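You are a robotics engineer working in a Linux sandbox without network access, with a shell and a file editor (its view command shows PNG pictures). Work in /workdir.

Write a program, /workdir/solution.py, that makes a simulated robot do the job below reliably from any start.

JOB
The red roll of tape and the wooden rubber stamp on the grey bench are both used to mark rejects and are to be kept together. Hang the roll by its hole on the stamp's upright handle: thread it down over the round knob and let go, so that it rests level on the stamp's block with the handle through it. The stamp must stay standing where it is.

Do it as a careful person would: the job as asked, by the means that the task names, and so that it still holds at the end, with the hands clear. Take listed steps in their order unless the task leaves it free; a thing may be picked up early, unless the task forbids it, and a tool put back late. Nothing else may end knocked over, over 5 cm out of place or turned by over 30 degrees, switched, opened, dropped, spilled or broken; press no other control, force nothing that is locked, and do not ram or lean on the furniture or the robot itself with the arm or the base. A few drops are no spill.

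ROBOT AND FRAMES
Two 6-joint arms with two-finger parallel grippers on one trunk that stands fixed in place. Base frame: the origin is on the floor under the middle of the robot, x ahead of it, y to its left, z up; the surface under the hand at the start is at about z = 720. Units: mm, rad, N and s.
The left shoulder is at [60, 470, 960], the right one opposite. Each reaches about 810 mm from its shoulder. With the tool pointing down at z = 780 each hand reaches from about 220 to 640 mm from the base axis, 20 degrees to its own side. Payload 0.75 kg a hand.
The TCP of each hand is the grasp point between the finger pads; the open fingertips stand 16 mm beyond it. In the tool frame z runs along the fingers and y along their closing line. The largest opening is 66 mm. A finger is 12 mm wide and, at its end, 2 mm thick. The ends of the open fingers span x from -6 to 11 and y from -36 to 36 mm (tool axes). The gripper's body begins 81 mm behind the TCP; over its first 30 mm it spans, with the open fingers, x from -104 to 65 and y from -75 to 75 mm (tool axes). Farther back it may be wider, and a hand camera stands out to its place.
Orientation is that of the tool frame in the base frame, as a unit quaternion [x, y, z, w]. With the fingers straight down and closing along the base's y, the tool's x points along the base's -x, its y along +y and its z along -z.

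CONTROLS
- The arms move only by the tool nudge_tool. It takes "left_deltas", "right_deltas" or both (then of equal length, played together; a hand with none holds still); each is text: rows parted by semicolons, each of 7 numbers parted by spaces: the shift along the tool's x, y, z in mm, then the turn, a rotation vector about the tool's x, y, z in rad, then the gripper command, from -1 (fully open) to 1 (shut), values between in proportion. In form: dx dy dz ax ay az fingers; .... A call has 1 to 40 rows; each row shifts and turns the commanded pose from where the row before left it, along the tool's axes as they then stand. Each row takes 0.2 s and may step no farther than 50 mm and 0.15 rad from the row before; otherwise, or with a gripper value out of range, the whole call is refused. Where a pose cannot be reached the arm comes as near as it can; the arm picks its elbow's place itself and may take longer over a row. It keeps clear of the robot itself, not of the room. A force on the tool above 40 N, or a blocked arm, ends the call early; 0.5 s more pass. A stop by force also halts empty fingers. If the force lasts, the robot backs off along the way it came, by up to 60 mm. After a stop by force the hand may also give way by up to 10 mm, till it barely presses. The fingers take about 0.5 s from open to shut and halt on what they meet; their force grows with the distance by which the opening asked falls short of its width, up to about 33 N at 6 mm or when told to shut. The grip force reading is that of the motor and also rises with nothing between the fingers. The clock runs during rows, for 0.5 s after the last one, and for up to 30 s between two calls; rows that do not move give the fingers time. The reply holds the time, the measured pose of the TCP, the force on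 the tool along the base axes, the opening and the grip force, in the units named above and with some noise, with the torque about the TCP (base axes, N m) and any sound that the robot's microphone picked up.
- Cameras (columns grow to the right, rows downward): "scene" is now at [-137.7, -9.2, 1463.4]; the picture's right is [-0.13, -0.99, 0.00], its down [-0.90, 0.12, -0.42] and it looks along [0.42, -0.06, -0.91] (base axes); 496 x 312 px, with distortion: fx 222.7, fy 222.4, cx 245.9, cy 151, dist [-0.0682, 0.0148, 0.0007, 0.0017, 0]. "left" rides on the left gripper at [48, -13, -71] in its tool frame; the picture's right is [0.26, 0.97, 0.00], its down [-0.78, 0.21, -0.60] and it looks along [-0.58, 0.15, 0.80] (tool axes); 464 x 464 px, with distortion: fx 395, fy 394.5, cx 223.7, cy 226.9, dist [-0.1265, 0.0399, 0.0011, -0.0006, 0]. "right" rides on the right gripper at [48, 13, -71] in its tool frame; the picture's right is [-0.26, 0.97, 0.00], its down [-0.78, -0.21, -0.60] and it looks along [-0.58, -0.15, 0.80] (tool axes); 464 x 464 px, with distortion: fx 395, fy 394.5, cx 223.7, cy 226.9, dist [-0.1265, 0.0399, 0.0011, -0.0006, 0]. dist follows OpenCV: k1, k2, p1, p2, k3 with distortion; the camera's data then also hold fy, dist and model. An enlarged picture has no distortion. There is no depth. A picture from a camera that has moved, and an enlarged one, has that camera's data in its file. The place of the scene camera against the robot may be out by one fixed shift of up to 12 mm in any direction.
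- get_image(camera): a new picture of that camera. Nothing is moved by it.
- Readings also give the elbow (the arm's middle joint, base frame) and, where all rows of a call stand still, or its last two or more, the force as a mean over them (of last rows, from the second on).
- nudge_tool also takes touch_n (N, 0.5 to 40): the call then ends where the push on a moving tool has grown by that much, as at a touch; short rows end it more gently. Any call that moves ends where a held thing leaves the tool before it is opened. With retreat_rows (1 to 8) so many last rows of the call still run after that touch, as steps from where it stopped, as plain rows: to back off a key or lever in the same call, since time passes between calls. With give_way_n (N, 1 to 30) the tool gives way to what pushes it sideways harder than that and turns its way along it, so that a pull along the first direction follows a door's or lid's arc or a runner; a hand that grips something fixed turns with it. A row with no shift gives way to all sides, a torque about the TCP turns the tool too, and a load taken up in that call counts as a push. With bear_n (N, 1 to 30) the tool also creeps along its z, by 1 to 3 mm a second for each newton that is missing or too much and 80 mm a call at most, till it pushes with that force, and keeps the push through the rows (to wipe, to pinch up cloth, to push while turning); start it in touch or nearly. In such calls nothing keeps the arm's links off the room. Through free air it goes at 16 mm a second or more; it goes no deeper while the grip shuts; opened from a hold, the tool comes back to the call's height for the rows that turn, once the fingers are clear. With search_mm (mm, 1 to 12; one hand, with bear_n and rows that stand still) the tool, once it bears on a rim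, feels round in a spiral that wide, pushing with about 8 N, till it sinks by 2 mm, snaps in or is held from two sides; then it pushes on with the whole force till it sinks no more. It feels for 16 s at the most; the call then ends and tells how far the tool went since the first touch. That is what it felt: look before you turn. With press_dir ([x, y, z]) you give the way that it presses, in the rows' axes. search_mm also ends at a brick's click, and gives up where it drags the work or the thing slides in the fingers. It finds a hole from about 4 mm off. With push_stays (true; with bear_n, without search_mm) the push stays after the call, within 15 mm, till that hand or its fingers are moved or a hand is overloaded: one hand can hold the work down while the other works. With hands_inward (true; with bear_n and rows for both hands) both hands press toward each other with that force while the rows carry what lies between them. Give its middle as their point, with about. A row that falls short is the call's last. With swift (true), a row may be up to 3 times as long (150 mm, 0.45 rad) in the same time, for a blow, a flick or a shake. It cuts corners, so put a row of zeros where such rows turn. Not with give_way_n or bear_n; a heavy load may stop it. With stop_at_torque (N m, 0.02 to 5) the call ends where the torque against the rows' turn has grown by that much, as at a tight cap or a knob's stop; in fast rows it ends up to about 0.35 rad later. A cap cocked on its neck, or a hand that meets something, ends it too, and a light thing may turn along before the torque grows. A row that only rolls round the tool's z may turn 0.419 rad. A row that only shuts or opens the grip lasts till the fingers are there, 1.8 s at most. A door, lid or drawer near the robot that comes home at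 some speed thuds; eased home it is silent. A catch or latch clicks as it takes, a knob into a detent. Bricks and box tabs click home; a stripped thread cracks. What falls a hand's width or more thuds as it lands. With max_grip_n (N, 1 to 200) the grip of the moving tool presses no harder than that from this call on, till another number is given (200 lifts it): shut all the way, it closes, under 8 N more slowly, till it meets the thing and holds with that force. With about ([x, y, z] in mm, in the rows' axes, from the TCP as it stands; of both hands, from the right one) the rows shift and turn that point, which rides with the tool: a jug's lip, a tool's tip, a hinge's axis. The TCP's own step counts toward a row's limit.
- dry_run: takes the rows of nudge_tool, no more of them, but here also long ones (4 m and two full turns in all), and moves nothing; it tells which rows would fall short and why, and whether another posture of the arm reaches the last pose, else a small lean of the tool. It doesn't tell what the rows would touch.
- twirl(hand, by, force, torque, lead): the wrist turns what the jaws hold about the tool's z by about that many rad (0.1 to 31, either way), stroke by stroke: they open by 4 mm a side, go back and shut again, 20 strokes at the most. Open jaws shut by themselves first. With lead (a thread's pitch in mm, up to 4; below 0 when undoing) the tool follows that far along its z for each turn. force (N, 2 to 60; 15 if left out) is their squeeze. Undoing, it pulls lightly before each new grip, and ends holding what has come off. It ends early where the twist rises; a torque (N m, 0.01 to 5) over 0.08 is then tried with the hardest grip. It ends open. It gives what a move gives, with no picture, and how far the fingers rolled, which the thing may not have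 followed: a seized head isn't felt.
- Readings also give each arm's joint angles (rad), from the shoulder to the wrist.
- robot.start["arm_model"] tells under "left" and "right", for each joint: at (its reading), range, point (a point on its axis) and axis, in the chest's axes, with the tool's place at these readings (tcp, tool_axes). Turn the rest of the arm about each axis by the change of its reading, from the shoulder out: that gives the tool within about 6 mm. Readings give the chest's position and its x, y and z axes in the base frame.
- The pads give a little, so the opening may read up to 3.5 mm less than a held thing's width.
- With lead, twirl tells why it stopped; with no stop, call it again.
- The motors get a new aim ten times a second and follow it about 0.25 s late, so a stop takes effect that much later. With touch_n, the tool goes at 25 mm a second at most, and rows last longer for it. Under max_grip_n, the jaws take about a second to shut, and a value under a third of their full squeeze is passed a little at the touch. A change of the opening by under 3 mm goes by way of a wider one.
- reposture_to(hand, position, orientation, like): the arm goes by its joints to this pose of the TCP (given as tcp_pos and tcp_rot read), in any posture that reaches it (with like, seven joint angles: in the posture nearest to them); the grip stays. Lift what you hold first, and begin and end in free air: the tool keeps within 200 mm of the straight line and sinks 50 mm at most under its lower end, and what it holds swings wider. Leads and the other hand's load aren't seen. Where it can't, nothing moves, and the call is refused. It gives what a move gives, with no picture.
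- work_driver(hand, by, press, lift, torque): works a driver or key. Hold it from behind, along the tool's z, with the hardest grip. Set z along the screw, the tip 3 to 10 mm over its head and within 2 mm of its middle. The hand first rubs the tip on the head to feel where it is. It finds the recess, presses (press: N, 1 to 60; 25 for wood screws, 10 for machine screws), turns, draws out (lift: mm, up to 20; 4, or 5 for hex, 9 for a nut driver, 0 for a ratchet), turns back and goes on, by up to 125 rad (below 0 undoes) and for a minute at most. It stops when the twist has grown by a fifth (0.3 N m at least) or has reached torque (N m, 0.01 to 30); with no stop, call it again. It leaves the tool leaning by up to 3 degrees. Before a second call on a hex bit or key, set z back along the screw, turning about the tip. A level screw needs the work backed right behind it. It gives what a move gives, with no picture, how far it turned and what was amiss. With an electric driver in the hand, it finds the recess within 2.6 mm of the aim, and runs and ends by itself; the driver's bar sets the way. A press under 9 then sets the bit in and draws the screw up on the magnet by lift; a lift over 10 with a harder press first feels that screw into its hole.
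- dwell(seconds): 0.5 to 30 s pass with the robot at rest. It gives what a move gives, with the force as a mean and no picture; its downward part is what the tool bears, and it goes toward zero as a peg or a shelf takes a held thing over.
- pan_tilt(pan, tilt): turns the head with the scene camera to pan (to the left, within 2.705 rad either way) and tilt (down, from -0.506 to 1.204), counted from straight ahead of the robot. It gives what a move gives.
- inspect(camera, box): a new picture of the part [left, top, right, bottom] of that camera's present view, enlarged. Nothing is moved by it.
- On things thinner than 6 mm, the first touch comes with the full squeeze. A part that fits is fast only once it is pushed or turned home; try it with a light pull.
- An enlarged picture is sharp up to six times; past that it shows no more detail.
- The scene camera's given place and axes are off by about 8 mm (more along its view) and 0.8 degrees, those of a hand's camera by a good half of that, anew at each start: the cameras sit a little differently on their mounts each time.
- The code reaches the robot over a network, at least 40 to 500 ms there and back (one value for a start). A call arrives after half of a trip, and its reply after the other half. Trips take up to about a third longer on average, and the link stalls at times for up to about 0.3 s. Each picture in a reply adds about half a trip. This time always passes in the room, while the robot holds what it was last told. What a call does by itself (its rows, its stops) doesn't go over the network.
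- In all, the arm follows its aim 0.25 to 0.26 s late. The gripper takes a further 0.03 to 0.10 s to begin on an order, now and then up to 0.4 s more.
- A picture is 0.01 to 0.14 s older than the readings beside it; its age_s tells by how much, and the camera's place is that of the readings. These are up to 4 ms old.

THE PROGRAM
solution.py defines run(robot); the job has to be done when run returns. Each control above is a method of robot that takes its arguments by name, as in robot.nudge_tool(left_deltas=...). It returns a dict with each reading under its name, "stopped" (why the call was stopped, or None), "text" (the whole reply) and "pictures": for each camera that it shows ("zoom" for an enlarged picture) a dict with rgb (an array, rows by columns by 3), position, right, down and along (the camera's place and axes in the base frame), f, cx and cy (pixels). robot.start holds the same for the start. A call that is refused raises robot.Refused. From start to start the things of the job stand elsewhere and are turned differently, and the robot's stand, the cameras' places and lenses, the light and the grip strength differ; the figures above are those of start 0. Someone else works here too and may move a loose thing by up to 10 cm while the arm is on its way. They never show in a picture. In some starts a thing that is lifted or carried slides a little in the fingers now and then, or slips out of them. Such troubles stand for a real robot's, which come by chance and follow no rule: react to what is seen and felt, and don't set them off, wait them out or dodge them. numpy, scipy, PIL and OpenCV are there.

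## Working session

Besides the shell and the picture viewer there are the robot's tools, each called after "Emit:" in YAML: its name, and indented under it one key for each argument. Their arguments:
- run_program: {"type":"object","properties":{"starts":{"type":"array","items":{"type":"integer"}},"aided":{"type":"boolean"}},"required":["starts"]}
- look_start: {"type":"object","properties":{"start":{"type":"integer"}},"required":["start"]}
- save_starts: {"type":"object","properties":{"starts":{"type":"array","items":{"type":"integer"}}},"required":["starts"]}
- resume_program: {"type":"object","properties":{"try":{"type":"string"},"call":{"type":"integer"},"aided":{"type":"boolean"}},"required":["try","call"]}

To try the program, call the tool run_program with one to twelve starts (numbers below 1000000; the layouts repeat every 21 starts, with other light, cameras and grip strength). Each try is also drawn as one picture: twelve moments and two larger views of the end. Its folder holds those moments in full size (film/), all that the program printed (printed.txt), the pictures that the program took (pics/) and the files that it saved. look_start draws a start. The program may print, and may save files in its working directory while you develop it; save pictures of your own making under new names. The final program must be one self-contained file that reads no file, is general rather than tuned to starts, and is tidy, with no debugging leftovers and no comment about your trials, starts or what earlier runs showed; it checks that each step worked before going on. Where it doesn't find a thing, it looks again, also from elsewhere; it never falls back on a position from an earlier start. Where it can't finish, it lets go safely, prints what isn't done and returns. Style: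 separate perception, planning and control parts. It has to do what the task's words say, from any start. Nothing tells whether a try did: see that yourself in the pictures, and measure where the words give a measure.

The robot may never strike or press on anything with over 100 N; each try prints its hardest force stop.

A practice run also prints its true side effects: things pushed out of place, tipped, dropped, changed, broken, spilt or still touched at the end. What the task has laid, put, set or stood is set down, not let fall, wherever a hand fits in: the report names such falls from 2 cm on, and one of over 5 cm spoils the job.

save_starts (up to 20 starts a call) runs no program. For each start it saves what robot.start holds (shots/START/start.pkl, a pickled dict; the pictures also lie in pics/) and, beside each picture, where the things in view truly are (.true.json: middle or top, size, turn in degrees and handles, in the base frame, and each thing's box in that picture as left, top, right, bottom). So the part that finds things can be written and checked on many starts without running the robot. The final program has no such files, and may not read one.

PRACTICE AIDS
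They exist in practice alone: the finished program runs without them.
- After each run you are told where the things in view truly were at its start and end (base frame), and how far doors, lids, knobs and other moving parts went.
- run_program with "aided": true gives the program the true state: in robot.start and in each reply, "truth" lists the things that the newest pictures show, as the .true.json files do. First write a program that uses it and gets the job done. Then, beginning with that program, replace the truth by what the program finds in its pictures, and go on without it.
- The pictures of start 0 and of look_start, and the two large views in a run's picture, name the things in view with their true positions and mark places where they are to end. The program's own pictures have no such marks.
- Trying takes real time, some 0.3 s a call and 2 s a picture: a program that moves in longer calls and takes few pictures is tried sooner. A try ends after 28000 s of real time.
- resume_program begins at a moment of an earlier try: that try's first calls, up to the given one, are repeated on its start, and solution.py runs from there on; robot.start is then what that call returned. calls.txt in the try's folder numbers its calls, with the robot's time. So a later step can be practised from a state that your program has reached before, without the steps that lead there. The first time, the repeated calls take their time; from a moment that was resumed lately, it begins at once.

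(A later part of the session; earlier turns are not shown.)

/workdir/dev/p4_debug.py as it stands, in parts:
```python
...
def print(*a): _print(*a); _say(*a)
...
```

```bash
cd /workdir; sed -n 800,1169p solution.py
```

```text
        look() renews the estimates behind tool_at(height). If the tool ends farther off than the
        tolerance along its axes, the last steps are done again, so it never pushes on in contact.
        """
        for slack in (1.0, 1.2, 1.35, 1.5):
            for height in heights:
                self.move(tool_at(height), pace=8.0)
                look()
            if (np.abs(tool_at(heights[-1]).inverse().apply(self.pose.p)) < slack * np.array(tolerance)).all():
                return
            heights = heights[-3:]
        self.shun_this_pose()
        raise Setback(f"the {self.side} hand does not come to its place")

    def rise(self):
        if self.pose.p[2] < TRAVEL_Z - 25:
            self.move(self.pose.shifted((TRAVEL_Z - self.pose.p[2]) * UP), pace=15.0)

    def travel(self, pose):
        """Go up, across and down to the pose."""
        self.rise()
        if pose.p[2] < TRAVEL_Z - 25:
            self.move(pose.shifted((TRAVEL_Z - pose.p[2]) * UP), pace=35.0)
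        self.move(pose, pace=35.0)

    def withdraw(self):
        """Draw the empty fingers back and up, and open them."""
        start, back = self.pose, unit(UP - self.pose.axis)
        if start.p[2] < TRAVEL_Z - 25:
            for distance in (12, 30, 60):
                self.move(start.shifted(distance * back), pace=6.0)
        self.rise()
        self.set_opening(MAX_OPENING)

    def park(self):
        shoulder = self.kinematics.shoulder
        place = np.array([shoulder[0] + 270, 0.8 * shoulder[1], TRAVEL_Z + 130])
        if np.linalg.norm(self.pose.p - place) > 40:
            self.travel(Pose(place, TOOL_DOWN))

    def set_opening(self, width):
        self.squeeze = float(np.clip(1 - 2 * width / MAX_OPENING, -1, 1))
        self.send([], rest=3)

    # -- seeing --------------------------------------------------------------------------

    def look(self):
        return self.view_of(self.robot.get_image(camera=self.side)["pictures"][self.side])

    def view_of(self, picture):
        """A view from the hand. The first good sight of the fingertips calibrates the camera's place."""
        self.read = camera_pose(picture) @ self.mount.inverse()
        view = View(picture, self.pose @ self.camera)
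        if not self.calibrated and self.opening > GRASP_OPENING - 5:
            seen = sight_fingers(view, self.pose, self.opening)
            if seen:
                self.camera, self.calibrated = seen.inverse() @ view.camera, True
                view.camera = self.pose @ self.camera
        if self.calibrated:
            view.place_fingers(FingersShape(self.opening), self.pose)
        return view

    def level_by(self, shape, upright):
        """Take a thing that stands on the bench as plumb line and as gauge of the bench's height."""
        R = turn_onto(upright.axis, UP)
        self.level = R @ self.level
        upright = Pose(self.read.p - R @ self.read.p, R) @ upright
        self.bench_z = upright.p[2] - shape.rest_height
        return upright


class Job:
    """The job's steps, and what is known of the two things."""

    def __init__(self, robot):
        self.robot = robot
        self.arms = [Arm(robot, "left"), Arm(robot, "right")]
        self.roll = self.stamp = None  # where they were last seen to stand

    @property
    def holder(self):
        return next((arm for arm in self.arms if arm.grip), None)

    def other(self, arm):
        return self.arms[arm is self.arms[0]]

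    # -- finding the things --------------------------------------------------------------

    def scene_view(self):
        """The bench in front of the robot, enlarged from the scene camera."""
        self.robot.pan_tilt(pan=0.0, tilt=1.0)
        picture = self.robot.get_image(camera="scene")["pictures"]["scene"]
        corners = View(picture).project(box_corners((200, 600), (-400, 400), (BENCH_Z,)))
        box = np.clip([corners.min(0), corners.max(0)], 0, picture["rgb"].shape[1::-1]).astype(int)
        return View(self.robot.inspect(camera="scene", box=box.ravel().tolist())["pictures"]["zoom"])

    def surveys(self):
        """Views of the bench from one place after another. A held roll stays over the bench."""
        holder = self.holder
        if holder:
            yield self.scene_view()
            holder.travel(Pose(np.r_[self.roll.p[:2], TRAVEL_Z], holder.pose.R))
        else:
            for arm in self.arms:
                arm.park()
        yield self.scene_view()
        for ahead, aside in ((330, 60), (280, 260), (480, 120), (200, 60), (350, -120)):
            for arm in [holder] if holder else self.arms:
                point = np.array([ahead, aside * np.sign(arm.kinematics.shoulder[1]), BENCH_Z])
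                stand = plan_look(arm, point, 380)
                if stand:
                    self.other(arm).park()
                    arm.travel(stand)
                    yield arm.look()

    def search(self):
        """Find whichever of the two things has no known place."""
        for view in self.surveys():
            self.roll = self.roll or locate(ROLL, view)
            self.stamp = self.stamp or locate(STAMP, view)
            if self.roll and self.stamp:
                return
        raise Setback("the roll is not in sight" if self.stamp else "the stamp is not in sight")

    def examine(self, arm, shape, rough, like=None):
        """Bring the arm's camera before a thing and give its pose, or None if it is not about."""
        self.other(arm).park()
        near, far = 185, 330
        distance, seen = near, None
        for _ in range(6):
            stand = plan_look(arm, rough.apply(shape.middle), distance, like)
            if stand is None:
                return None
            arm.travel(stand)
            seen = find(shape, arm.look())
            if seen is None and distance == far:
                return None
            if seen and distance == near and apart(seen.pose.p, rough.p) < 50:
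                if seen.whole and (arm.calibrated or arm.grip):
                    break
                arm.shun_this_pose()
            rough, distance = (seen.pose, near) if seen else (rough, far)
        if seen is None:
            return None
        slant = angle_between(turn_onto(seen.pose.axis, UP) @ arm.level @ UP, UP)
        return arm.level_by(shape, seen.pose) if slant < MOST_SLANT and seen.whole else seen.pose

    def check_grip(self, arm):
        """Measure how the roll lies in the fingers now; gives the view."""
        view = arm.look()
        held = track_held(view, arm.pose @ arm.grip)
        if held is None:
            arm.send([], rest=3)
        if arm.opening < 6:
            arm.grip = self.roll = None
            arm.withdraw()
            raise Setback("the roll is not in the fingers")
        if held:
            arm.grip = grip_of(held.pose, arm.pose)
        arm.grip_sound = held is not None and sound(arm.grip)
        return view

    def hung(self, arm):
        """Look at the result, if need be from two distances, and tell whether it is right."""
        roll = stamp = None
        for distance in (170, 230):
            stand = plan_look(arm, self.stamp.apply(STAMP.middle), distance)
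            if stand is None:
                break
            self.other(arm).park()
            arm.travel(stand)
            view = arm.look()
            expected = self.stamp.shifted(ROLL_HALF_HEIGHT * UP)
            roll = track(ROLL, view, expected, leeway(10, 10, 0.2, 0.1)) or find(ROLL, view)
            if roll:
                view.place_roll(roll.pose)
            stamp = track(STAMP, view, self.stamp, leeway(8, 4, 0.05, 0.1)) or find(STAMP, view)
            if stamp and roll and hangs_level(roll.pose, stamp.pose):
                return True
        self.roll, self.stamp = roll and roll.pose, stamp and stamp.pose
        if not (roll and stamp):
            raise Setback("the roll and the stamp are not both to be seen there")
        return False

    # -- the steps -----------------------------------------------------------------------

    def pick(self, arm):
        """Pinch the roll's wall and lift it a little."""
        grasp = plan_grasp(arm, self.roll, self.stamp)[1]
        self.roll = self.examine(arm, ROLL, self.roll, grasp and grasp.tool_pose(self.roll))
        if self.roll is None:
            raise Setback("the roll is no longer where it was")
        if apart(self.roll.p, self.stamp.p) < 120:
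            view = arm.look()
            view.place_roll(self.roll)
            seen = track(STAMP, view, self.stamp, leeway(8, 4, 0.1, 0.1)) or find(STAMP, view)
            self.stamp = seen.pose if seen else self.stamp
        grasp = plan_grasp(arm, self.roll, self.stamp)[1]
        if grasp is None:
            raise Setback(f"the {arm.side} hand cannot get at the roll")
        on_stamp = threaded(self.roll, self.stamp)

        def tool_at(height):
            tool = grasp.tool_pose(self.roll)
            return tool.shifted(-height * tool.axis)

        def watch_roll():
            close = np.linalg.norm(arm.pose.p - tool_at(0).p) < 20
            sigma = leeway(2, 1, 0.005, 0.1) if close else leeway(6, 3, 0.01, 0.1)
            view = arm.look()
            seen = track(ROLL, view, self.roll, sigma) or find(ROLL, view)
            if seen is None or np.linalg.norm(seen.pose.p - self.roll.p) > 20:
                self.roll = None
                arm.shun_this_pose()
                arm.withdraw()
                raise Setback("the roll has moved")
            if on_stamp:
                self.stamp = self.stamp.shifted(seen.pose.p - self.roll.p)
            self.roll = Pose(seen.pose.p, self.roll.R)

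        arm.set_opening(grasp.opening)
        arm.travel(tool_at(70))
        watch_roll()
        arm.descend(tool_at, (45, 26, 12, 0), watch_roll, (3, 3, 4))
        arm.set_opening(0)
        arm.grip = grasp.grip
        upright = Pose(self.stamp.p, turn_onto(self.stamp.axis, UP) @ self.stamp.R)
        free = on_stamp and plan_unthreading(arm, upright)
        arm.move(free or arm.pose.shifted(20 * UP), pace=6.0)
        self.check_grip(arm)

    def let_go(self, arm, openings):
        self.roll, arm.grip = arm.pose @ arm.grip, None
        for opening in openings:
            arm.set_opening(opening)
        arm.withdraw()

    def set_down(self, arm, spot):
        """Lay the held roll on the bench there."""
        lying = Pose(np.r_[spot[:2], arm.bench_z + ROLL_HALF_HEIGHT], np.eye(3))
        bearing = plan_set_down(arm, lying, arm.grip, self.stamp)
        if bearing is None:
            raise Setback("the place for the roll is out of reach")
        arm.travel(grasp_pose(lying, bearing, arm.grip).shifted(100 * UP))
        for height in (35, 12, -1):
            self.check_grip(arm)
            arm.move(grasp_pose(lying, bearing, arm.grip).shifted(height * UP), pace=12.0)
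        self.let_go(arm, [GRASP_OPENING])

    def relay(self, giver, taker):
        """Bring the roll to a bare spot from which the taker can pick it up."""
        grip = giver.grip or plan_grasp(giver, self.roll, self.stamp)[1].grip
        spots = (plan_spot(view, giver, grip, taker, self.roll, self.stamp) for view in self.surveys())
        spot = next(filter(None, spots), None)
        if spot is None:
            raise Setback("there is no bare spot for the roll")
        if not giver.grip:
            self.pick(giver)
        self.set_down(giver, spot.p)

    def thread(self, arm):
        """Lower the held roll over the knob onto the block, and let go."""
        def plan():
            way = plan_threading(arm, self.stamp, arm.grip)[1]
            if way is None or not arm.grip_sound:
                raise Setback("this grip does not do for threading")
            return way

        def tool_at(height):
            return way.roll_pose(self.stamp, height) @ arm.grip.inverse()

        def watch(from_above):
            """From above, the stamp's place is measured; lower down the roll hides too much of it."""
            view = self.check_grip(arm)
            if not arm.grip_sound:
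                raise Setback("the roll has slid too far in the fingers")
            seen = from_above and track(STAMP, view, self.stamp, leeway(1.5, 1, 0.005, 0.01))
            if seen:
                self.stamp = Pose(seen.pose.p, self.stamp.R)
            elif not still_there(STAMP, view, self.stamp):
                self.stamp = None
                arm.shun_this_pose()
                arm.rise()
                raise Setback("the stamp has moved")

        way = plan()
        self.stamp = self.examine(arm, STAMP, self.stamp, tool_at(0))
        if self.stamp is None:
            raise Setback("the stamp is no longer where it was")
        if angle_between(self.stamp.axis, UP) > MOST_SLANT:
            raise Setback("the stamp does not stand upright")
        way = plan()
        arm.travel(tool_at(HOVER_HEIGHT + 12))
        arm.descend(tool_at, HOVER_HEIGHT - np.array([0, 12, 24]), lambda: watch(True), (2.5, 2.5, 6))
        arm.descend(tool_at, np.linspace(64, way.seat + 3, 5), lambda: watch(False), (1.6, 2.5, 3))
        self.let_go(arm, [(arm.opening + NARROW_OPENING) / 2, NARROW_OPENING])

    def choose_hanger(self):
        """The arm that is to thread the roll; a relay counts as an extra cost."""
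        def cost(arm):
            if self.holder:
                fetch = 0.0 if arm.grip else RELAY_COST
            else:
                fetch = min(RELAY_COST, plan_grasp(arm, self.roll, self.stamp)[0])
            return fetch + plan_threading(arm, self.stamp, arm.grip or pinch(arm))[0]

        hanger = cheapest((cost(arm), arm) for arm in self.arms)[1]
        if hanger is None:
            raise Setback("no hand reaches the stamp")
        return hanger

    def attempt(self):
        """One go at the job from the present state."""
        for arm in self.arms:
            if arm.grip:
                self.check_grip(arm)
            elif arm.opening < MAX_OPENING - 5:
                arm.withdraw()
        if not (self.roll and self.stamp):
            self.search()
        hanger = self.choose_hanger()
        if self.holder:
            if self.holder is not hanger or not hanger.grip_sound:
                self.relay(self.holder, hanger)
        elif threaded(self.roll, self.stamp) and self.hung(hanger):
            return
        else:
            helper = self.other(hanger)
            direct, by_helper = (plan_grasp(arm, self.roll, self.stamp)[0] for arm in (hanger, helper))
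            if direct > max(RELAY_COST, by_helper):
                self.relay(helper, hanger)

        if not hanger.grip:
            self.pick(hanger)
        self.thread(hanger)
        if not self.hung(hanger):
            raise Setback("the roll does not rest level on the block")

    def clear_hands(self):
        """Lay the roll down if it is still held, and take the hands out of the way."""
        if self.holder:
            self.check_grip(self.holder)
            if self.stamp:
                self.relay(self.holder, self.holder)
            else:
                self.set_down(self.holder, self.roll.p)
        for arm in self.arms:
            if arm.opening < MAX_OPENING - 5:
                arm.withdraw()
            arm.park()

    def persist(self, step, tries):
        """Repeat a step till it goes through; tells whether it did."""
        for _ in range(tries):
            try:
                step()
                return True
            except (Setback, self.robot.Refused) as setback:
                print(f"Setback: {setback}.")
        return False


def run(robot):
    job = Job(robot)
    if job.persist(job.attempt, 12):
        print("Done: the roll rests level on the stamp's block, with the handle through it.")
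    else:
        print("Not done: the roll does not hang level on the stamp's handle.")
    if not job.persist(job.clear_hands, 3):
        print("Not done: the hands could not be taken clear.")
```

```bash
cd /workdir; ls runs/022_start110/pics | grep png; cut -c1-170 runs/022_start110/calls.txt | tail -45; cat dev/build.sh
```

```text
000_left.png
000_right.png
000_scene.png
005_scene.png
006_zoom.png
008_left.png
012_right.png
015_right.png
020_right.png
022_right.png
024_right.png
027_right.png
029_right.png
032_right.png
037_right.png
041_right.png
043_right.png
045_right.png
048_right.png
050_right.png
052_right.png
055_right.png
057_right.png
068_right.png
13 25.2 s nudge_tool
14 27.8 s nudge_tool
15 29.1 s nudge_tool
16 29.2 s get_image
17 31.2 s nudge_tool
18 31.2 s get_image
19 33.0 s nudge_tool
20 33.1 s get_image
21 34.6 s nudge_tool
22 34.7 s get_image
23 36.2 s nudge_tool
24 36.3 s get_image
25 37.9 s nudge_tool
26 39.6 s nudge_tool
27 39.7 s get_image
28 42.6 s nudge_tool
29 45.4 s nudge_tool
30 45.4 s get_image
31 52.1 s nudge_tool
32 53.5 s nudge_tool
33 53.5 s get_image
34 55.3 s nudge_tool
35 55.4 s get_image
36 57.0 s nudge_tool
37 57.1 s get_image
38 59.1 s nudge_tool
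39 59.1 s get_image
40 60.8 s nudge_tool
41 60.8 s get_image
42 62.5 s nudge_tool
43 62.5 s get_image
44 64.2 s nudge_tool
45 64.2 s get_image
46 66.0 s nudge_tool
47 66.0 s get_image
48 68.1 s nudge_tool
49 69.9 s nudge_tool
50 71.3 s nudge_tool
51 73.0 s nudge_tool
52 75.2 s nudge_tool
53 76.8 s nudge_tool
54 78.2 s nudge_tool
55 79.6 s nudge_tool
56 79.6 s get_image
57 83.6 s nudge_tool
cd /workdir; cat dev/p1_perception.py dev/p2_planning.py dev/p3_control.py > dev/final.py
if [ "$1" = final ]; then cp dev/final.py solution.py; else cat dev/final.py dev/p4_debug.py > solution.py; fi
python3 -m py_compile solution.py
```

```bash
cd /workdir; python3 - <<'E'
from PIL import Image, ImageDraw
names=['037','041','043','045','048','050','052','055','057','068']
W=464
im=Image.new('RGB',(W*4,W*3))
for i,n in enumerate(names):
    p=Image.open(f'runs/022_start110/pics/{n}_right.png').convert('RGB')
    ImageDraw.Draw(p).text((5,5),n,fill=(255,255,0))
    im.paste(p,((i%4)*W,(i//4)*W))
im.save('pics/s110.png')
E
```

```text
(no output)
```

View /workdir/pics/s110.png

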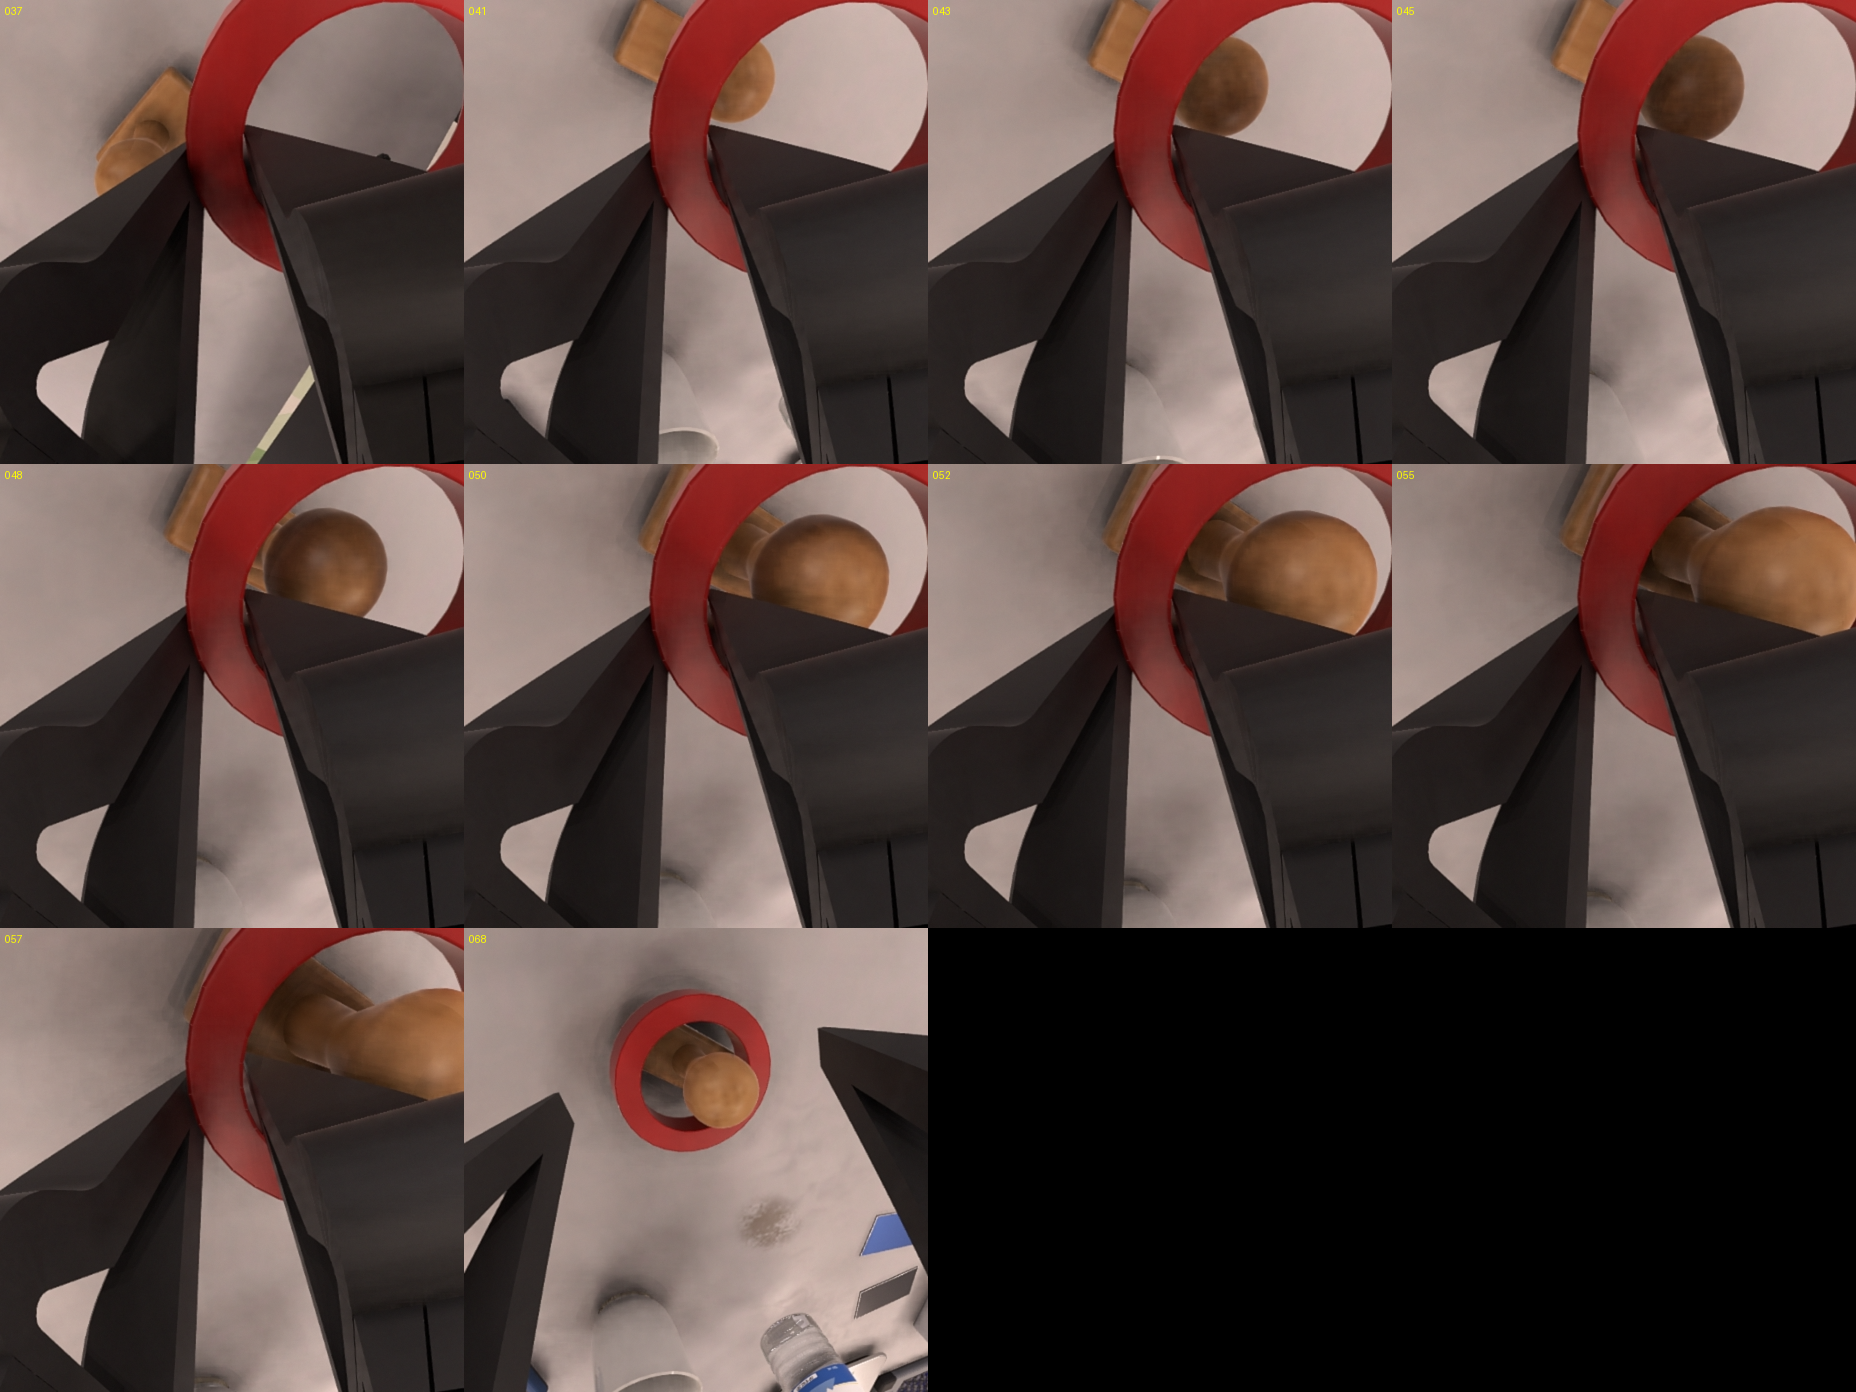

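```bash
cd /workdir; cp solution.py dev/solution_run022.py; cat > solution.py <<'E'
def run(robot):
    r = robot.dwell(seconds=0.5)
    print(r["right_tcp_pos"], r["right_tcp_rot"], r["right_grip_width"])
E
```

```text
(no output)
```

Emit:
resume_program:
  try: "022_start110"
  call: 47

```text
start 110: the program ran to its end; ended at 67 s after 1 calls; force stops 0; side effects: marking tape is still touched; picture: runs/023_start110/film.png
truly, at the start (base frame, mm): roll of marking tape middle [237.0, -131.0, 729.0], turned 17.0 degrees; rubber stamp middle [307.0, 89.0, 759.0], turned -119.0 degrees; circuit board middle [509.0, -170.0, 729.0], turned -86.0 degrees; test button middle [492.0, -340.0, 772.0], slid to -0.0 (shut 0.0, open 4.0); lid middle [609.0, 210.0, 930.0], turned -70.0 degrees; flash button middle [492.0, -390.0, 772.0], slid to -0.0 (shut 0.0, open 4.0); hex key middle [584.0, -210.0, 722.0], turned -85.0 degrees; battery pack middle [549.0, -50.0, 731.0], turned -80.0 degrees; small white cup middle [509.0, 50.0, 759.0], turned -90.0 degrees; water bottle middle [609.0, 210.0, 826.0], turned -70.0 degrees; tester lid middle [628.0, -420.0, 800.0], turned to -0.0 degrees (shut 0.0, open 100.0); sprung pin bed middle [630.0, -420.0, 768.0], slid to -0.0 (shut 0.0, open 1.0); aluminium plate middle [499.0, 320.0, 721.0], turned -96.0 degrees; tester lid clamp middle [571.0, -518.0, 817.0], turned to 90.0 degrees (shut 0.0, open 90.0); battery pack middle [679.0, 15.0, 731.0], turned -95.0 degrees
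truly, at the end (base frame, mm): roll of marking tape middle [309.0, 91.0, 757.0], turned -26.0 degrees; rubber stamp middle [307.0, 89.0, 759.0], turned -119.0 degrees; small white cup middle [509.0, 50.0, 759.0], turned -90.0 degrees; circuit board middle [509.0, -170.0, 729.0], turned -86.0 degrees; aluminium plate middle [499.0, 320.0, 721.0], turned -96.0 degrees; inspect button middle [550.0, 470.0, 787.0], slid to -0.0 (shut 0.0, open 4.0); water bottle middle [609.0, 210.0, 826.0], turned -70.0 degrees; lid middle [609.0, 210.0, 930.0], turned -70.0 degrees; engrave button middle [550.0, 550.0, 787.0], slid to -0.0 (shut 0.0, open 4.0); battery pack middle [679.0, 15.0, 731.0], turned -95.0 degrees; aluminium plate middle [599.0, 340.0, 721.0], turned -82.0 degrees; main switch middle [550.0, 650.0, 791.0], turned to 0.0 degrees (shut 0.0, open 90.0); circuit board middle [749.0, 100.0, 729.0], turned 3.0 degrees
truly, parts that move: test button slides from 0 (shut) to 4 (open) mm: -0 at the start, -0 to -0 on the way, -0 at the end; flash button slides from 0 (shut) to 4 (open) mm: -0 at the start, -0 to -0 on the way, -0 at the end; tester lid turns from 0 (shut) to 100 (open) degrees: -0 at the start, -0 to -0 on the way, -0 at the end; sprung pin bed slides from 0 (shut) to 1 (open) mm: -0 at the start, -0 to -0 on the way, -0 at the end; tester lid clamp turns from 0 (shut) to 90 (open) degrees: 90 at the start, 90 to 90 on the way, 90 at the end; inspect button slides from 0 (shut) to 4 (open) mm: -0 at the start, -0 to -0 on the way, -0 at the end; engrave button slides from 0 (shut) to 4 (open) mm: -0 at the start, -0 to -0 on the way, -0 at the end; reset button slides from 0 (shut) to 4 (open) mm: -0 at the start, -0 to -0 on the way, -0 at the end
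[323.3, 55.4, 756.0] [-0.15, 0.976, 0.155, -0.039] 11.9
```

Emit:
resume_program:
  try: "022_start110"
  call: 49

```text
start 110: the program ran to its end; ended at 71 s after 1 calls; force stops 0; side effects: marking tape is still touched; picture: runs/024_start110/film.png
truly, at the start (base frame, mm): roll of marking tape middle [237.0, -131.0, 729.0], turned 17.0 degrees; rubber stamp middle [307.0, 89.0, 759.0], turned -119.0 degrees; circuit board middle [509.0, -170.0, 729.0], turned -86.0 degrees; test button middle [492.0, -340.0, 772.0], slid to -0.0 (shut 0.0, open 4.0); lid middle [609.0, 210.0, 930.0], turned -70.0 degrees; flash button middle [492.0, -390.0, 772.0], slid to -0.0 (shut 0.0, open 4.0); hex key middle [584.0, -210.0, 722.0], turned -85.0 degrees; battery pack middle [549.0, -50.0, 731.0], turned -80.0 degrees; small white cup middle [509.0, 50.0, 759.0], turned -90.0 degrees; water bottle middle [609.0, 210.0, 826.0], turned -70.0 degrees; tester lid middle [628.0, -420.0, 800.0], turned to -0.0 degrees (shut 0.0, open 100.0); sprung pin bed middle [630.0, -420.0, 768.0], slid to -0.0 (shut 0.0, open 1.0); aluminium plate middle [499.0, 320.0, 721.0], turned -96.0 degrees; tester lid clamp middle [571.0, -518.0, 817.0], turned to 90.0 degrees (shut 0.0, open 90.0); battery pack middle [679.0, 15.0, 731.0], turned -95.0 degrees
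truly, at the end (base frame, mm): roll of marking tape middle [307.0, 93.0, 746.0], turned -23.0 degrees; rubber stamp middle [306.0, 94.0, 759.0], turned -123.0 degrees; small white cup middle [509.0, 50.0, 759.0], turned -90.0 degrees; circuit board middle [509.0, -170.0, 729.0], turned -86.0 degrees; aluminium plate middle [499.0, 320.0, 721.0], turned -96.0 degrees; inspect button middle [550.0, 470.0, 787.0], slid to -0.0 (shut 0.0, open 4.0); water bottle middle [609.0, 210.0, 826.0], turned -70.0 degrees; lid middle [609.0, 210.0, 930.0], turned -70.0 degrees; engrave button middle [550.0, 550.0, 787.0], slid to -0.0 (shut 0.0, open 4.0); battery pack middle [679.0, 15.0, 731.0], turned -95.0 degrees; reset button middle [630.0, 445.0, 787.0], slid to -0.0 (shut 0.0, open 4.0); aluminium plate middle [599.0, 340.0, 721.0], turned -82.0 degrees; main switch middle [550.0, 650.0, 791.0], turned to 0.0 degrees (shut 0.0, open 90.0); circuit board middle [749.0, 100.0, 729.0], turned 3.0 degrees; kitchen scale tare button middle [733.0, 235.0, 739.0], slid to -0.0 (shut 0.0, open 2.0)
truly, parts that move: test button slides from 0 (shut) to 4 (open) mm: -0 at the start, -0 to -0 on the way, -0 at the end; flash button slides from 0 (shut) to 4 (open) mm: -0 at the start, -0 to -0 on the way, -0 at the end; tester lid turns from 0 (shut) to 100 (open) degrees: -0 at the start, -0 to -0 on the way, -0 at the end; sprung pin bed slides from 0 (shut) to 1 (open) mm: -0 at the start, -0 to -0 on the way, -0 at the end; tester lid clamp turns from 0 (shut) to 90 (open) degrees: 90 at the start, 90 to 90 on the way, 90 at the end; inspect button slides from 0 (shut) to 4 (open) mm: -0 at the start, -0 to -0 on the way, -0 at the end; engrave button slides from 0 (shut)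 to 4 (open) mm: -0 at the start, -0 to -0 on the way, -0 at the end; reset button slides from 0 (shut) to 4 (open) mm: -0 at the start, -0 to -0 on the way, -0 at the end
[323.5, 56.1, 755.0] [-0.148, 0.976, 0.158, -0.037] 21.4
```

Emit:
resume_program:
  try: "022_start110"
  call: 48

```text
start 110: the program ran to its end; ended at 69 s after 1 calls; force stops 0; side effects: marking tape is still touched; picture: runs/025_start110/film.png
truly, at the start (base frame, mm): roll of marking tape middle [237.0, -131.0, 729.0], turned 17.0 degrees; rubber stamp middle [307.0, 89.0, 759.0], turned -119.0 degrees; circuit board middle [509.0, -170.0, 729.0], turned -86.0 degrees; test button middle [492.0, -340.0, 772.0], slid to -0.0 (shut 0.0, open 4.0); lid middle [609.0, 210.0, 930.0], turned -70.0 degrees; flash button middle [492.0, -390.0, 772.0], slid to -0.0 (shut 0.0, open 4.0); hex key middle [584.0, -210.0, 722.0], turned -85.0 degrees; battery pack middle [549.0, -50.0, 731.0], turned -80.0 degrees; small white cup middle [509.0, 50.0, 759.0], turned -90.0 degrees; water bottle middle [609.0, 210.0, 826.0], turned -70.0 degrees; tester lid middle [628.0, -420.0, 800.0], turned to -0.0 degrees (shut 0.0, open 100.0); sprung pin bed middle [630.0, -420.0, 768.0], slid to -0.0 (shut 0.0, open 1.0); aluminium plate middle [499.0, 320.0, 721.0], turned -96.0 degrees; tester lid clamp middle [571.0, -518.0, 817.0], turned to 90.0 degrees (shut 0.0, open 90.0); battery pack middle [679.0, 15.0, 731.0], turned -95.0 degrees
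truly, at the end (base frame, mm): roll of marking tape middle [308.0, 93.0, 748.0], turned -23.0 degrees; rubber stamp middle [306.0, 94.0, 759.0], turned -123.0 degrees; small white cup middle [509.0, 50.0, 759.0], turned -90.0 degrees; circuit board middle [509.0, -170.0, 729.0], turned -86.0 degrees; aluminium plate middle [499.0, 320.0, 721.0], turned -96.0 degrees; inspect button middle [550.0, 470.0, 787.0], slid to -0.0 (shut 0.0, open 4.0); water bottle middle [609.0, 210.0, 826.0], turned -70.0 degrees; lid middle [609.0, 210.0, 930.0], turned -70.0 degrees; engrave button middle [550.0, 550.0, 787.0], slid to -0.0 (shut 0.0, open 4.0); battery pack middle [679.0, 15.0, 731.0], turned -95.0 degrees; reset button middle [630.0, 445.0, 787.0], slid to -0.0 (shut 0.0, open 4.0); aluminium plate middle [599.0, 340.0, 721.0], turned -82.0 degrees; main switch middle [550.0, 650.0, 791.0], turned to 0.0 degrees (shut 0.0, open 90.0); circuit board middle [749.0, 100.0, 729.0], turned 3.0 degrees; kitchen scale tare button middle [733.0, 235.0, 739.0], slid to -0.0 (shut 0.0, open 2.0)
truly, parts that move: test button slides from 0 (shut) to 4 (open) mm: -0 at the start, -0 to -0 on the way, -0 at the end; flash button slides from 0 (shut) to 4 (open) mm: -0 at the start, -0 to -0 on the way, -0 at the end; tester lid turns from 0 (shut) to 100 (open) degrees: -0 at the start, -0 to -0 on the way, -0 at the end; sprung pin bed slides from 0 (shut) to 1 (open) mm: -0 at the start, -0 to -0 on the way, -0 at the end; tester lid clamp turns from 0 (shut) to 90 (open) degrees: 90 at the start, 90 to 90 on the way, 90 at the end; inspect button slides from 0 (shut) to 4 (open) mm: -0 at the start, -0 to -0 on the way, -0 at the end; engrave button slides from 0 (shut)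 to 4 (open) mm: -0 at the start, -0 to -0 on the way, -0 at the end; reset button slides from 0 (shut) to 4 (open) mm: -0 at the start, -0 to -0 on the way, -0 at the end
[323.4, 55.8, 755.1] [-0.149, 0.976, 0.157, -0.038] 16.4
```

```bash
cd /workdir; cat > solution.py <<'E'
import numpy as np
from scipy.spatial.transform import Rotation
def show(r):
    print(r["right_tcp_pos"], r["right_tcp_rot"], r["right_grip_width"], r["right_contact_force"])
def run(robot):
    r = robot.dwell(seconds=0.5); show(r)
    R = Rotation.from_quat(r["right_tcp_rot"]).as_matrix()
    p0 = np.array(r["right_tcp_pos"])
    away = -R[:, 1] * [1, 1, 0]; away /= np.linalg.norm(away)
    for _ in range(8):
        d = R.T @ (away * 2)
        r = robot.nudge_tool(right_deltas=f"{d[0]} {d[1]} {d[2]} 0 0 0 1;0 0 0 0 0 0 1"); show(r)
        if (np.array(r["right_tcp_pos"]) - p0) @ away > 3.5: break
    r = robot.nudge_tool(right_deltas=";".join([f"0 0 0 0 0 0 {1-2*17/66}"] * 3)); show(r)
    r = robot.nudge_tool(right_deltas=";".join([f"0 0 0 0 0 0 {1-2*22/66}"] * 3)); show(r)
E
```

```text
(no output)
```

Emit:
resume_program:
  try: "022_start110"
  call: 47

```text
start 110: the program ran to its end; ended at 75 s after 7 calls; force stops 0; side effects: none; picture: runs/026_start110/film.png
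truly, at the start (base frame, mm): roll of marking tape middle [237.0, -131.0, 729.0], turned 17.0 degrees; rubber stamp middle [307.0, 89.0, 759.0], turned -119.0 degrees; circuit board middle [509.0, -170.0, 729.0], turned -86.0 degrees; test button middle [492.0, -340.0, 772.0], slid to -0.0 (shut 0.0, open 4.0); lid middle [609.0, 210.0, 930.0], turned -70.0 degrees; flash button middle [492.0, -390.0, 772.0], slid to -0.0 (shut 0.0, open 4.0); hex key middle [584.0, -210.0, 722.0], turned -85.0 degrees; battery pack middle [549.0, -50.0, 731.0], turned -80.0 degrees; small white cup middle [509.0, 50.0, 759.0], turned -90.0 degrees; water bottle middle [609.0, 210.0, 826.0], turned -70.0 degrees; tester lid middle [628.0, -420.0, 800.0], turned to -0.0 degrees (shut 0.0, open 100.0); sprung pin bed middle [630.0, -420.0, 768.0], slid to -0.0 (shut 0.0, open 1.0); aluminium plate middle [499.0, 320.0, 721.0], turned -96.0 degrees; tester lid clamp middle [571.0, -518.0, 817.0], turned to 90.0 degrees (shut 0.0, open 90.0); battery pack middle [679.0, 15.0, 731.0], turned -95.0 degrees
truly, at the end (base frame, mm): roll of marking tape middle [315.0, 87.0, 746.0], turned -30.0 degrees; rubber stamp middle [307.0, 90.0, 759.0], turned -117.0 degrees; small white cup middle [509.0, 50.0, 759.0], turned -90.0 degrees; circuit board middle [509.0, -170.0, 729.0], turned -86.0 degrees; aluminium plate middle [499.0, 320.0, 721.0], turned -96.0 degrees; inspect button middle [550.0, 470.0, 787.0], slid to -0.0 (shut 0.0, open 4.0); water bottle middle [609.0, 210.0, 826.0], turned -70.0 degrees; lid middle [609.0, 210.0, 930.0], turned -70.0 degrees; engrave button middle [550.0, 550.0, 787.0], slid to -0.0 (shut 0.0, open 4.0); battery pack middle [679.0, 15.0, 731.0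], turned -95.0 degrees; reset button middle [630.0, 445.0, 787.0], slid to -0.0 (shut 0.0, open 4.0); aluminium plate middle [599.0, 340.0, 721.0], turned -82.0 degrees; main switch middle [550.0, 650.0, 791.0], turned to 0.0 degrees (shut 0.0, open 90.0); circuit board middle [749.0, 100.0, 729.0], turned 3.0 degrees; kitchen scale tare button middle [733.0, 235.0, 739.0], slid to -0.0 (shut 0.0, open 2.0)
truly, parts that move: test button slides from 0 (shut) to 4 (open) mm: -0 at the start, -0 to -0 on the way, -0 at the end; flash button slides from 0 (shut) to 4 (open) mm: -0 at the start, -0 to -0 on the way, -0 at the end; tester lid turns from 0 (shut) to 100 (open) degrees: -0 at the start, -0 to -0 on the way, -0 at the end; sprung pin bed slides from 0 (shut) to 1 (open) mm: -0 at the start, -0 to -0 on the way, -0 at the end; tester lid clamp turns from 0 (shut) to 90 (open) degrees: 90 at the start, 90 to 90 on the way, 90 at the end; inspect button slides from 0 (shut) to 4 (open) mm: -0 at the start, -0 to -0 on the way, -0 at the end; engrave button slides from 0 (shut) to 4 (open) mm: -0 at the start, -0 to -0 on the way, -0 at the end; reset button slides from 0 (shut) to 4 (open) mm: -0 at the start, -0 to -0 on the way, -0 at the end
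[323.0, 55.7, 756.0] [-0.151, 0.976, 0.155, -0.039] 12.1 [-6.2, -8.8, 5.4]
[323.9, 55.7, 755.8] [-0.149, 0.976, 0.156, -0.039] 12.1 [7.0, 10.6, 4.2]
[326.0, 54.4, 755.1] [-0.146, 0.976, 0.159, -0.039] 12.1 [13.1, 20.1, 3.9]
[325.8, 53.6, 755.0] [-0.145, 0.976, 0.16, -0.038] 12.1 [12.7, 19.6, 3.4]
[327.1, 50.0, 753.7] [-0.146, 0.976, 0.157, -0.04] 12.1 [12.2, 17.6, 3.5]
[327.7, 50.8, 753.9] [-0.146, 0.976, 0.159, -0.037] 17.4 [5.1, 7.3, -1.6]
[327.9, 51.1, 753.8] [-0.145, 0.976, 0.161, -0.037] 22.4 [6.0, 7.9, -0.8]
```

```bash
cd /workdir; cat > solution.py <<'E'
import numpy as np
from scipy.spatial.transform import Rotation
def show(r):
    print(r["right_tcp_pos"], r["right_tcp_rot"], r["right_grip_width"], r["right_contact_force"])
def run(robot):
    r = robot.dwell(seconds=0.5); show(r)
    R = Rotation.from_quat(r["right_tcp_rot"]).as_matrix()
    p0 = np.array(r["right_tcp_pos"])
    away = np.array([0, 0, -1.0])
    for _ in range(8):
        d = R.T @ (away * 1.5)
        r = robot.nudge_tool(right_deltas=f"{d[0]} {d[1]} {d[2]} 0 0 0 1;0 0 0 0 0 0 1"); show(r)
        if (np.array(r["right_tcp_pos"]) - p0) @ away > 2.2: break
    r = robot.nudge_tool(right_deltas=";".join([f"0 0 0 0 0 0 {1-2*17/66}"] * 3)); show(r)
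    r = robot.nudge_tool(right_deltas=";".join([f"0 0 0 0 0 0 {1-2*22/66}"] * 3)); show(r)
E
```

```text
(no output)
```

Emit:
resume_program:
  try: "022_start110"
  call: 47

```text
start 110: the program ran to its end; ended at 83 s after 11 calls; force stops 0; side effects: none; picture: runs/027_start110/film.png
truly, at the start (base frame, mm): roll of marking tape middle [237.0, -131.0, 729.0], turned 17.0 degrees; rubber stamp middle [307.0, 89.0, 759.0], turned -119.0 degrees; circuit board middle [509.0, -170.0, 729.0], turned -86.0 degrees; test button middle [492.0, -340.0, 772.0], slid to -0.0 (shut 0.0, open 4.0); lid middle [609.0, 210.0, 930.0], turned -70.0 degrees; flash button middle [492.0, -390.0, 772.0], slid to -0.0 (shut 0.0, open 4.0); hex key middle [584.0, -210.0, 722.0], turned -85.0 degrees; battery pack middle [549.0, -50.0, 731.0], turned -80.0 degrees; small white cup middle [509.0, 50.0, 759.0], turned -90.0 degrees; water bottle middle [609.0, 210.0, 826.0], turned -70.0 degrees; tester lid middle [628.0, -420.0, 800.0], turned to -0.0 degrees (shut 0.0, open 100.0); sprung pin bed middle [630.0, -420.0, 768.0], slid to -0.0 (shut 0.0, open 1.0); aluminium plate middle [499.0, 320.0, 721.0], turned -96.0 degrees; tester lid clamp middle [571.0, -518.0, 817.0], turned to 90.0 degrees (shut 0.0, open 90.0); battery pack middle [679.0, 15.0, 731.0], turned -95.0 degrees
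truly, at the end (base frame, mm): roll of marking tape middle [312.0, 97.0, 746.0], turned -27.0 degrees; rubber stamp middle [307.0, 96.0, 759.0], turned -121.0 degrees; small white cup middle [509.0, 50.0, 759.0], turned -90.0 degrees; circuit board middle [509.0, -170.0, 729.0], turned -86.0 degrees; aluminium plate middle [499.0, 320.0, 721.0], turned -96.0 degrees; inspect button middle [550.0, 470.0, 787.0], slid to -0.0 (shut 0.0, open 4.0); water bottle middle [609.0, 210.0, 826.0], turned -70.0 degrees; lid middle [609.0, 210.0, 930.0], turned -70.0 degrees; engrave button middle [550.0, 550.0, 787.0], slid to -0.0 (shut 0.0, open 4.0); battery pack middle [679.0, 15.0, 731.0], turned -95.0 degrees; reset button middle [630.0, 445.0, 787.0], slid to -0.0 (shut 0.0, open 4.0); aluminium plate middle [599.0, 340.0, 721.0], turned -82.0 degrees; main switch middle [550.0, 650.0, 791.0], turned to 0.0 degrees (shut 0.0, open 90.0); circuit board middle [749.0, 100.0, 729.0], turned 3.0 degrees; kitchen scale tare button middle [733.0, 235.0, 739.0], slid to -0.0 (shut 0.0, open 2.0)
truly, parts that move: test button slides from 0 (shut) to 4 (open) mm: -0 at the start, -0 to -0 on the way, -0 at the end; flash button slides from 0 (shut) to 4 (open) mm: -0 at the start, -0 to -0 on the way, -0 at the end; tester lid turns from 0 (shut) to 100 (open) degrees: -0 at the start, -0 to -0 on the way, -0 at the end; sprung pin bed slides from 0 (shut) to 1 (open) mm: -0 at the start, -0 to -0 on the way, -0 at the end; tester lid clamp turns from 0 (shut) to 90 (open) degrees: 90 at the start, 90 to 90 on the way, 90 at the end; inspect button slides from 0 (shut) to 4 (open) mm: -0 at the start, -0 to -0 on the way, -0 at the end; engrave button slides from 0 (shut)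 to 4 (open) mm: -0 at the start, -0 to -0 on the way, -0 at the end; reset button slides from 0 (shut) to 4 (open) mm: -0 at the start, -0 to -0 on the way, -0 at the end
[323.0, 55.7, 756.0] [-0.151, 0.976, 0.155, -0.039] 12.1 [-6.2, -8.8, 5.4]
[323.0, 55.8, 756.0] [-0.15, 0.976, 0.155, -0.039] 12.1 [-7.3, -10.5, 6.9]
[323.9, 56.5, 756.0] [-0.15, 0.975, 0.157, -0.038] 12.1 [-2.1, -3.7, 6.2]
[324.0, 56.7, 756.0] [-0.149, 0.975, 0.158, -0.037] 12.1 [-5.1, -9.6, 7.4]
[324.0, 57.2, 756.1] [-0.148, 0.975, 0.159, -0.037] 12.1 [-3.4, -6.8, 8.3]
[324.4, 57.9, 755.9] [-0.148, 0.975, 0.161, -0.036] 12.1 [-2.7, -4.6, 8.9]
[324.5, 58.2, 755.8] [-0.148, 0.975, 0.161, -0.036] 12.1 [-8.3, -15.7, 10.5]
[324.5, 58.4, 755.4] [-0.148, 0.975, 0.161, -0.036] 12.1 [-9.5, -17.0, 12.8]
[324.8, 58.9, 755.2] [-0.148, 0.975, 0.163, -0.035] 12.1 [-7.6, -13.4, 13.1]
[325.4, 59.5, 755.1] [-0.147, 0.975, 0.164, -0.034] 17.6 [2.9, 4.2, -0.6]
[325.7, 59.8, 755.0] [-0.147, 0.975, 0.165, -0.032] 22.3 [4.6, 7.6, 0.8]
```

```bash
cd /workdir; cat > solution.py <<'E'
import numpy as np
def show(r):
    print(r["clock"], r["right_tcp_pos"], r["right_tcp_rot"], r["right_grip_width"], r["right_finger_force"], r["right_contact_force"])
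def run(robot):
    r = robot.dwell(seconds=0.5); show(r)
    r = robot.nudge_tool(right_deltas=";".join([f"0 0 0 0 0 0 {1-2*22/66}"] * 3)); show(r)
E
```

```text
(no output)
```

Emit:
resume_program:
  try: "022_start110"
  call: 47

```text
start 110: the program ran to its end; ended at 69 s after 2 calls; force stops 0; side effects: none; picture: runs/028_start110/film.png
truly, at the start (base frame, mm): roll of marking tape middle [237.0, -131.0, 729.0], turned 17.0 degrees; rubber stamp middle [307.0, 89.0, 759.0], turned -119.0 degrees; circuit board middle [509.0, -170.0, 729.0], turned -86.0 degrees; test button middle [492.0, -340.0, 772.0], slid to -0.0 (shut 0.0, open 4.0); lid middle [609.0, 210.0, 930.0], turned -70.0 degrees; flash button middle [492.0, -390.0, 772.0], slid to -0.0 (shut 0.0, open 4.0); hex key middle [584.0, -210.0, 722.0], turned -85.0 degrees; battery pack middle [549.0, -50.0, 731.0], turned -80.0 degrees; small white cup middle [509.0, 50.0, 759.0], turned -90.0 degrees; water bottle middle [609.0, 210.0, 826.0], turned -70.0 degrees; tester lid middle [628.0, -420.0, 800.0], turned to -0.0 degrees (shut 0.0, open 100.0); sprung pin bed middle [630.0, -420.0, 768.0], slid to -0.0 (shut 0.0, open 1.0); aluminium plate middle [499.0, 320.0, 721.0], turned -96.0 degrees; tester lid clamp middle [571.0, -518.0, 817.0], turned to 90.0 degrees (shut 0.0, open 90.0); battery pack middle [679.0, 15.0, 731.0], turned -95.0 degrees
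truly, at the end (base frame, mm): roll of marking tape middle [310.0, 95.0, 746.0], turned -28.0 degrees; rubber stamp middle [306.0, 93.0, 759.0], turned -120.0 degrees; small white cup middle [509.0, 50.0, 759.0], turned -90.0 degrees; circuit board middle [509.0, -170.0, 729.0], turned -86.0 degrees; aluminium plate middle [499.0, 320.0, 721.0], turned -96.0 degrees; inspect button middle [550.0, 470.0, 787.0], slid to -0.0 (shut 0.0, open 4.0); water bottle middle [609.0, 210.0, 826.0], turned -70.0 degrees; lid middle [609.0, 210.0, 930.0], turned -70.0 degrees; engrave button middle [550.0, 550.0, 787.0], slid to -0.0 (shut 0.0, open 4.0); battery pack middle [679.0, 15.0, 731.0], turned -95.0 degrees; reset button middle [630.0, 445.0, 787.0], slid to -0.0 (shut 0.0, open 4.0); aluminium plate middle [599.0, 340.0, 721.0], turned -82.0 degrees; main switch middle [550.0, 650.0, 791.0], turned to 0.0 degrees (shut 0.0, open 90.0); circuit board middle [749.0, 100.0, 729.0], turned 3.0 degrees; kitchen scale tare button middle [733.0, 235.0, 739.0], slid to -0.0 (shut 0.0, open 2.0)
truly, parts that move: test button slides from 0 (shut) to 4 (open) mm: -0 at the start, -0 to -0 on the way, -0 at the end; flash button slides from 0 (shut) to 4 (open) mm: -0 at the start, -0 to -0 on the way, -0 at the end; tester lid turns from 0 (shut) to 100 (open) degrees: -0 at the start, -0 to -0 on the way, -0 at the end; sprung pin bed slides from 0 (shut) to 1 (open) mm: -0 at the start, -0 to -0 on the way, -0 at the end; tester lid clamp turns from 0 (shut) to 90 (open) degrees: 90 at the start, 90 to 90 on the way, 90 at the end; inspect button slides from 0 (shut) to 4 (open) mm: -0 at the start, -0 to -0 on the way, -0 at the end; engrave button slides from 0 (shut)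 to 4 (open) mm: -0 at the start, -0 to -0 on the way, -0 at the end; reset button slides from 0 (shut) to 4 (open) mm: -0 at the start, -0 to -0 on the way, -0 at the end
66.8 [323.0, 55.7, 756.0] [-0.151, 0.976, 0.155, -0.039] 12.1 26.4 [-6.2, -8.8, 5.4]
68.6 [322.8, 56.3, 756.3] [-0.149, 0.975, 0.157, -0.039] 22.0 0.1 [-3.0, -5.1, 0.8]
```

```bash
cd /workdir; cat > solution.py <<'E'
import numpy as np
from PIL import Image
def show(r):
    print(r["clock"], r["right_tcp_pos"], r["right_tcp_rot"], r["right_grip_width"], r["right_finger_force"], r["right_contact_force"])
def run(robot):
    r = robot.dwell(seconds=0.5); show(r)
    robot.inspect(camera="scene", box=[195, 125, 255, 175])
    robot.get_image(camera="right")
    r = robot.nudge_tool(right_deltas=";".join([f"0 0 0 0 0 0 1"] * 3), max_grip_n=4); show(r)
    robot.get_image(camera="right")
    r = robot.nudge_tool(right_deltas=";".join([f"0 0 0 0 0 0 1"] * 3), max_grip_n=1); show(r)
    robot.get_image(camera="right")
    r = robot.nudge_tool(right_deltas=";".join([f"0 0 0 0 0 0 {1-2*17/66}"] * 3)); show(r)
    robot.get_image(camera="right")
    r = robot.nudge_tool(right_deltas=";".join([f"0 0 0 0 0 0 {1-2*22/66}"] * 3)); show(r)
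    robot.get_image(camera="right")
    robot.inspect(camera="scene", box=[195, 125, 255, 175])
E
```

```text
(no output)
```

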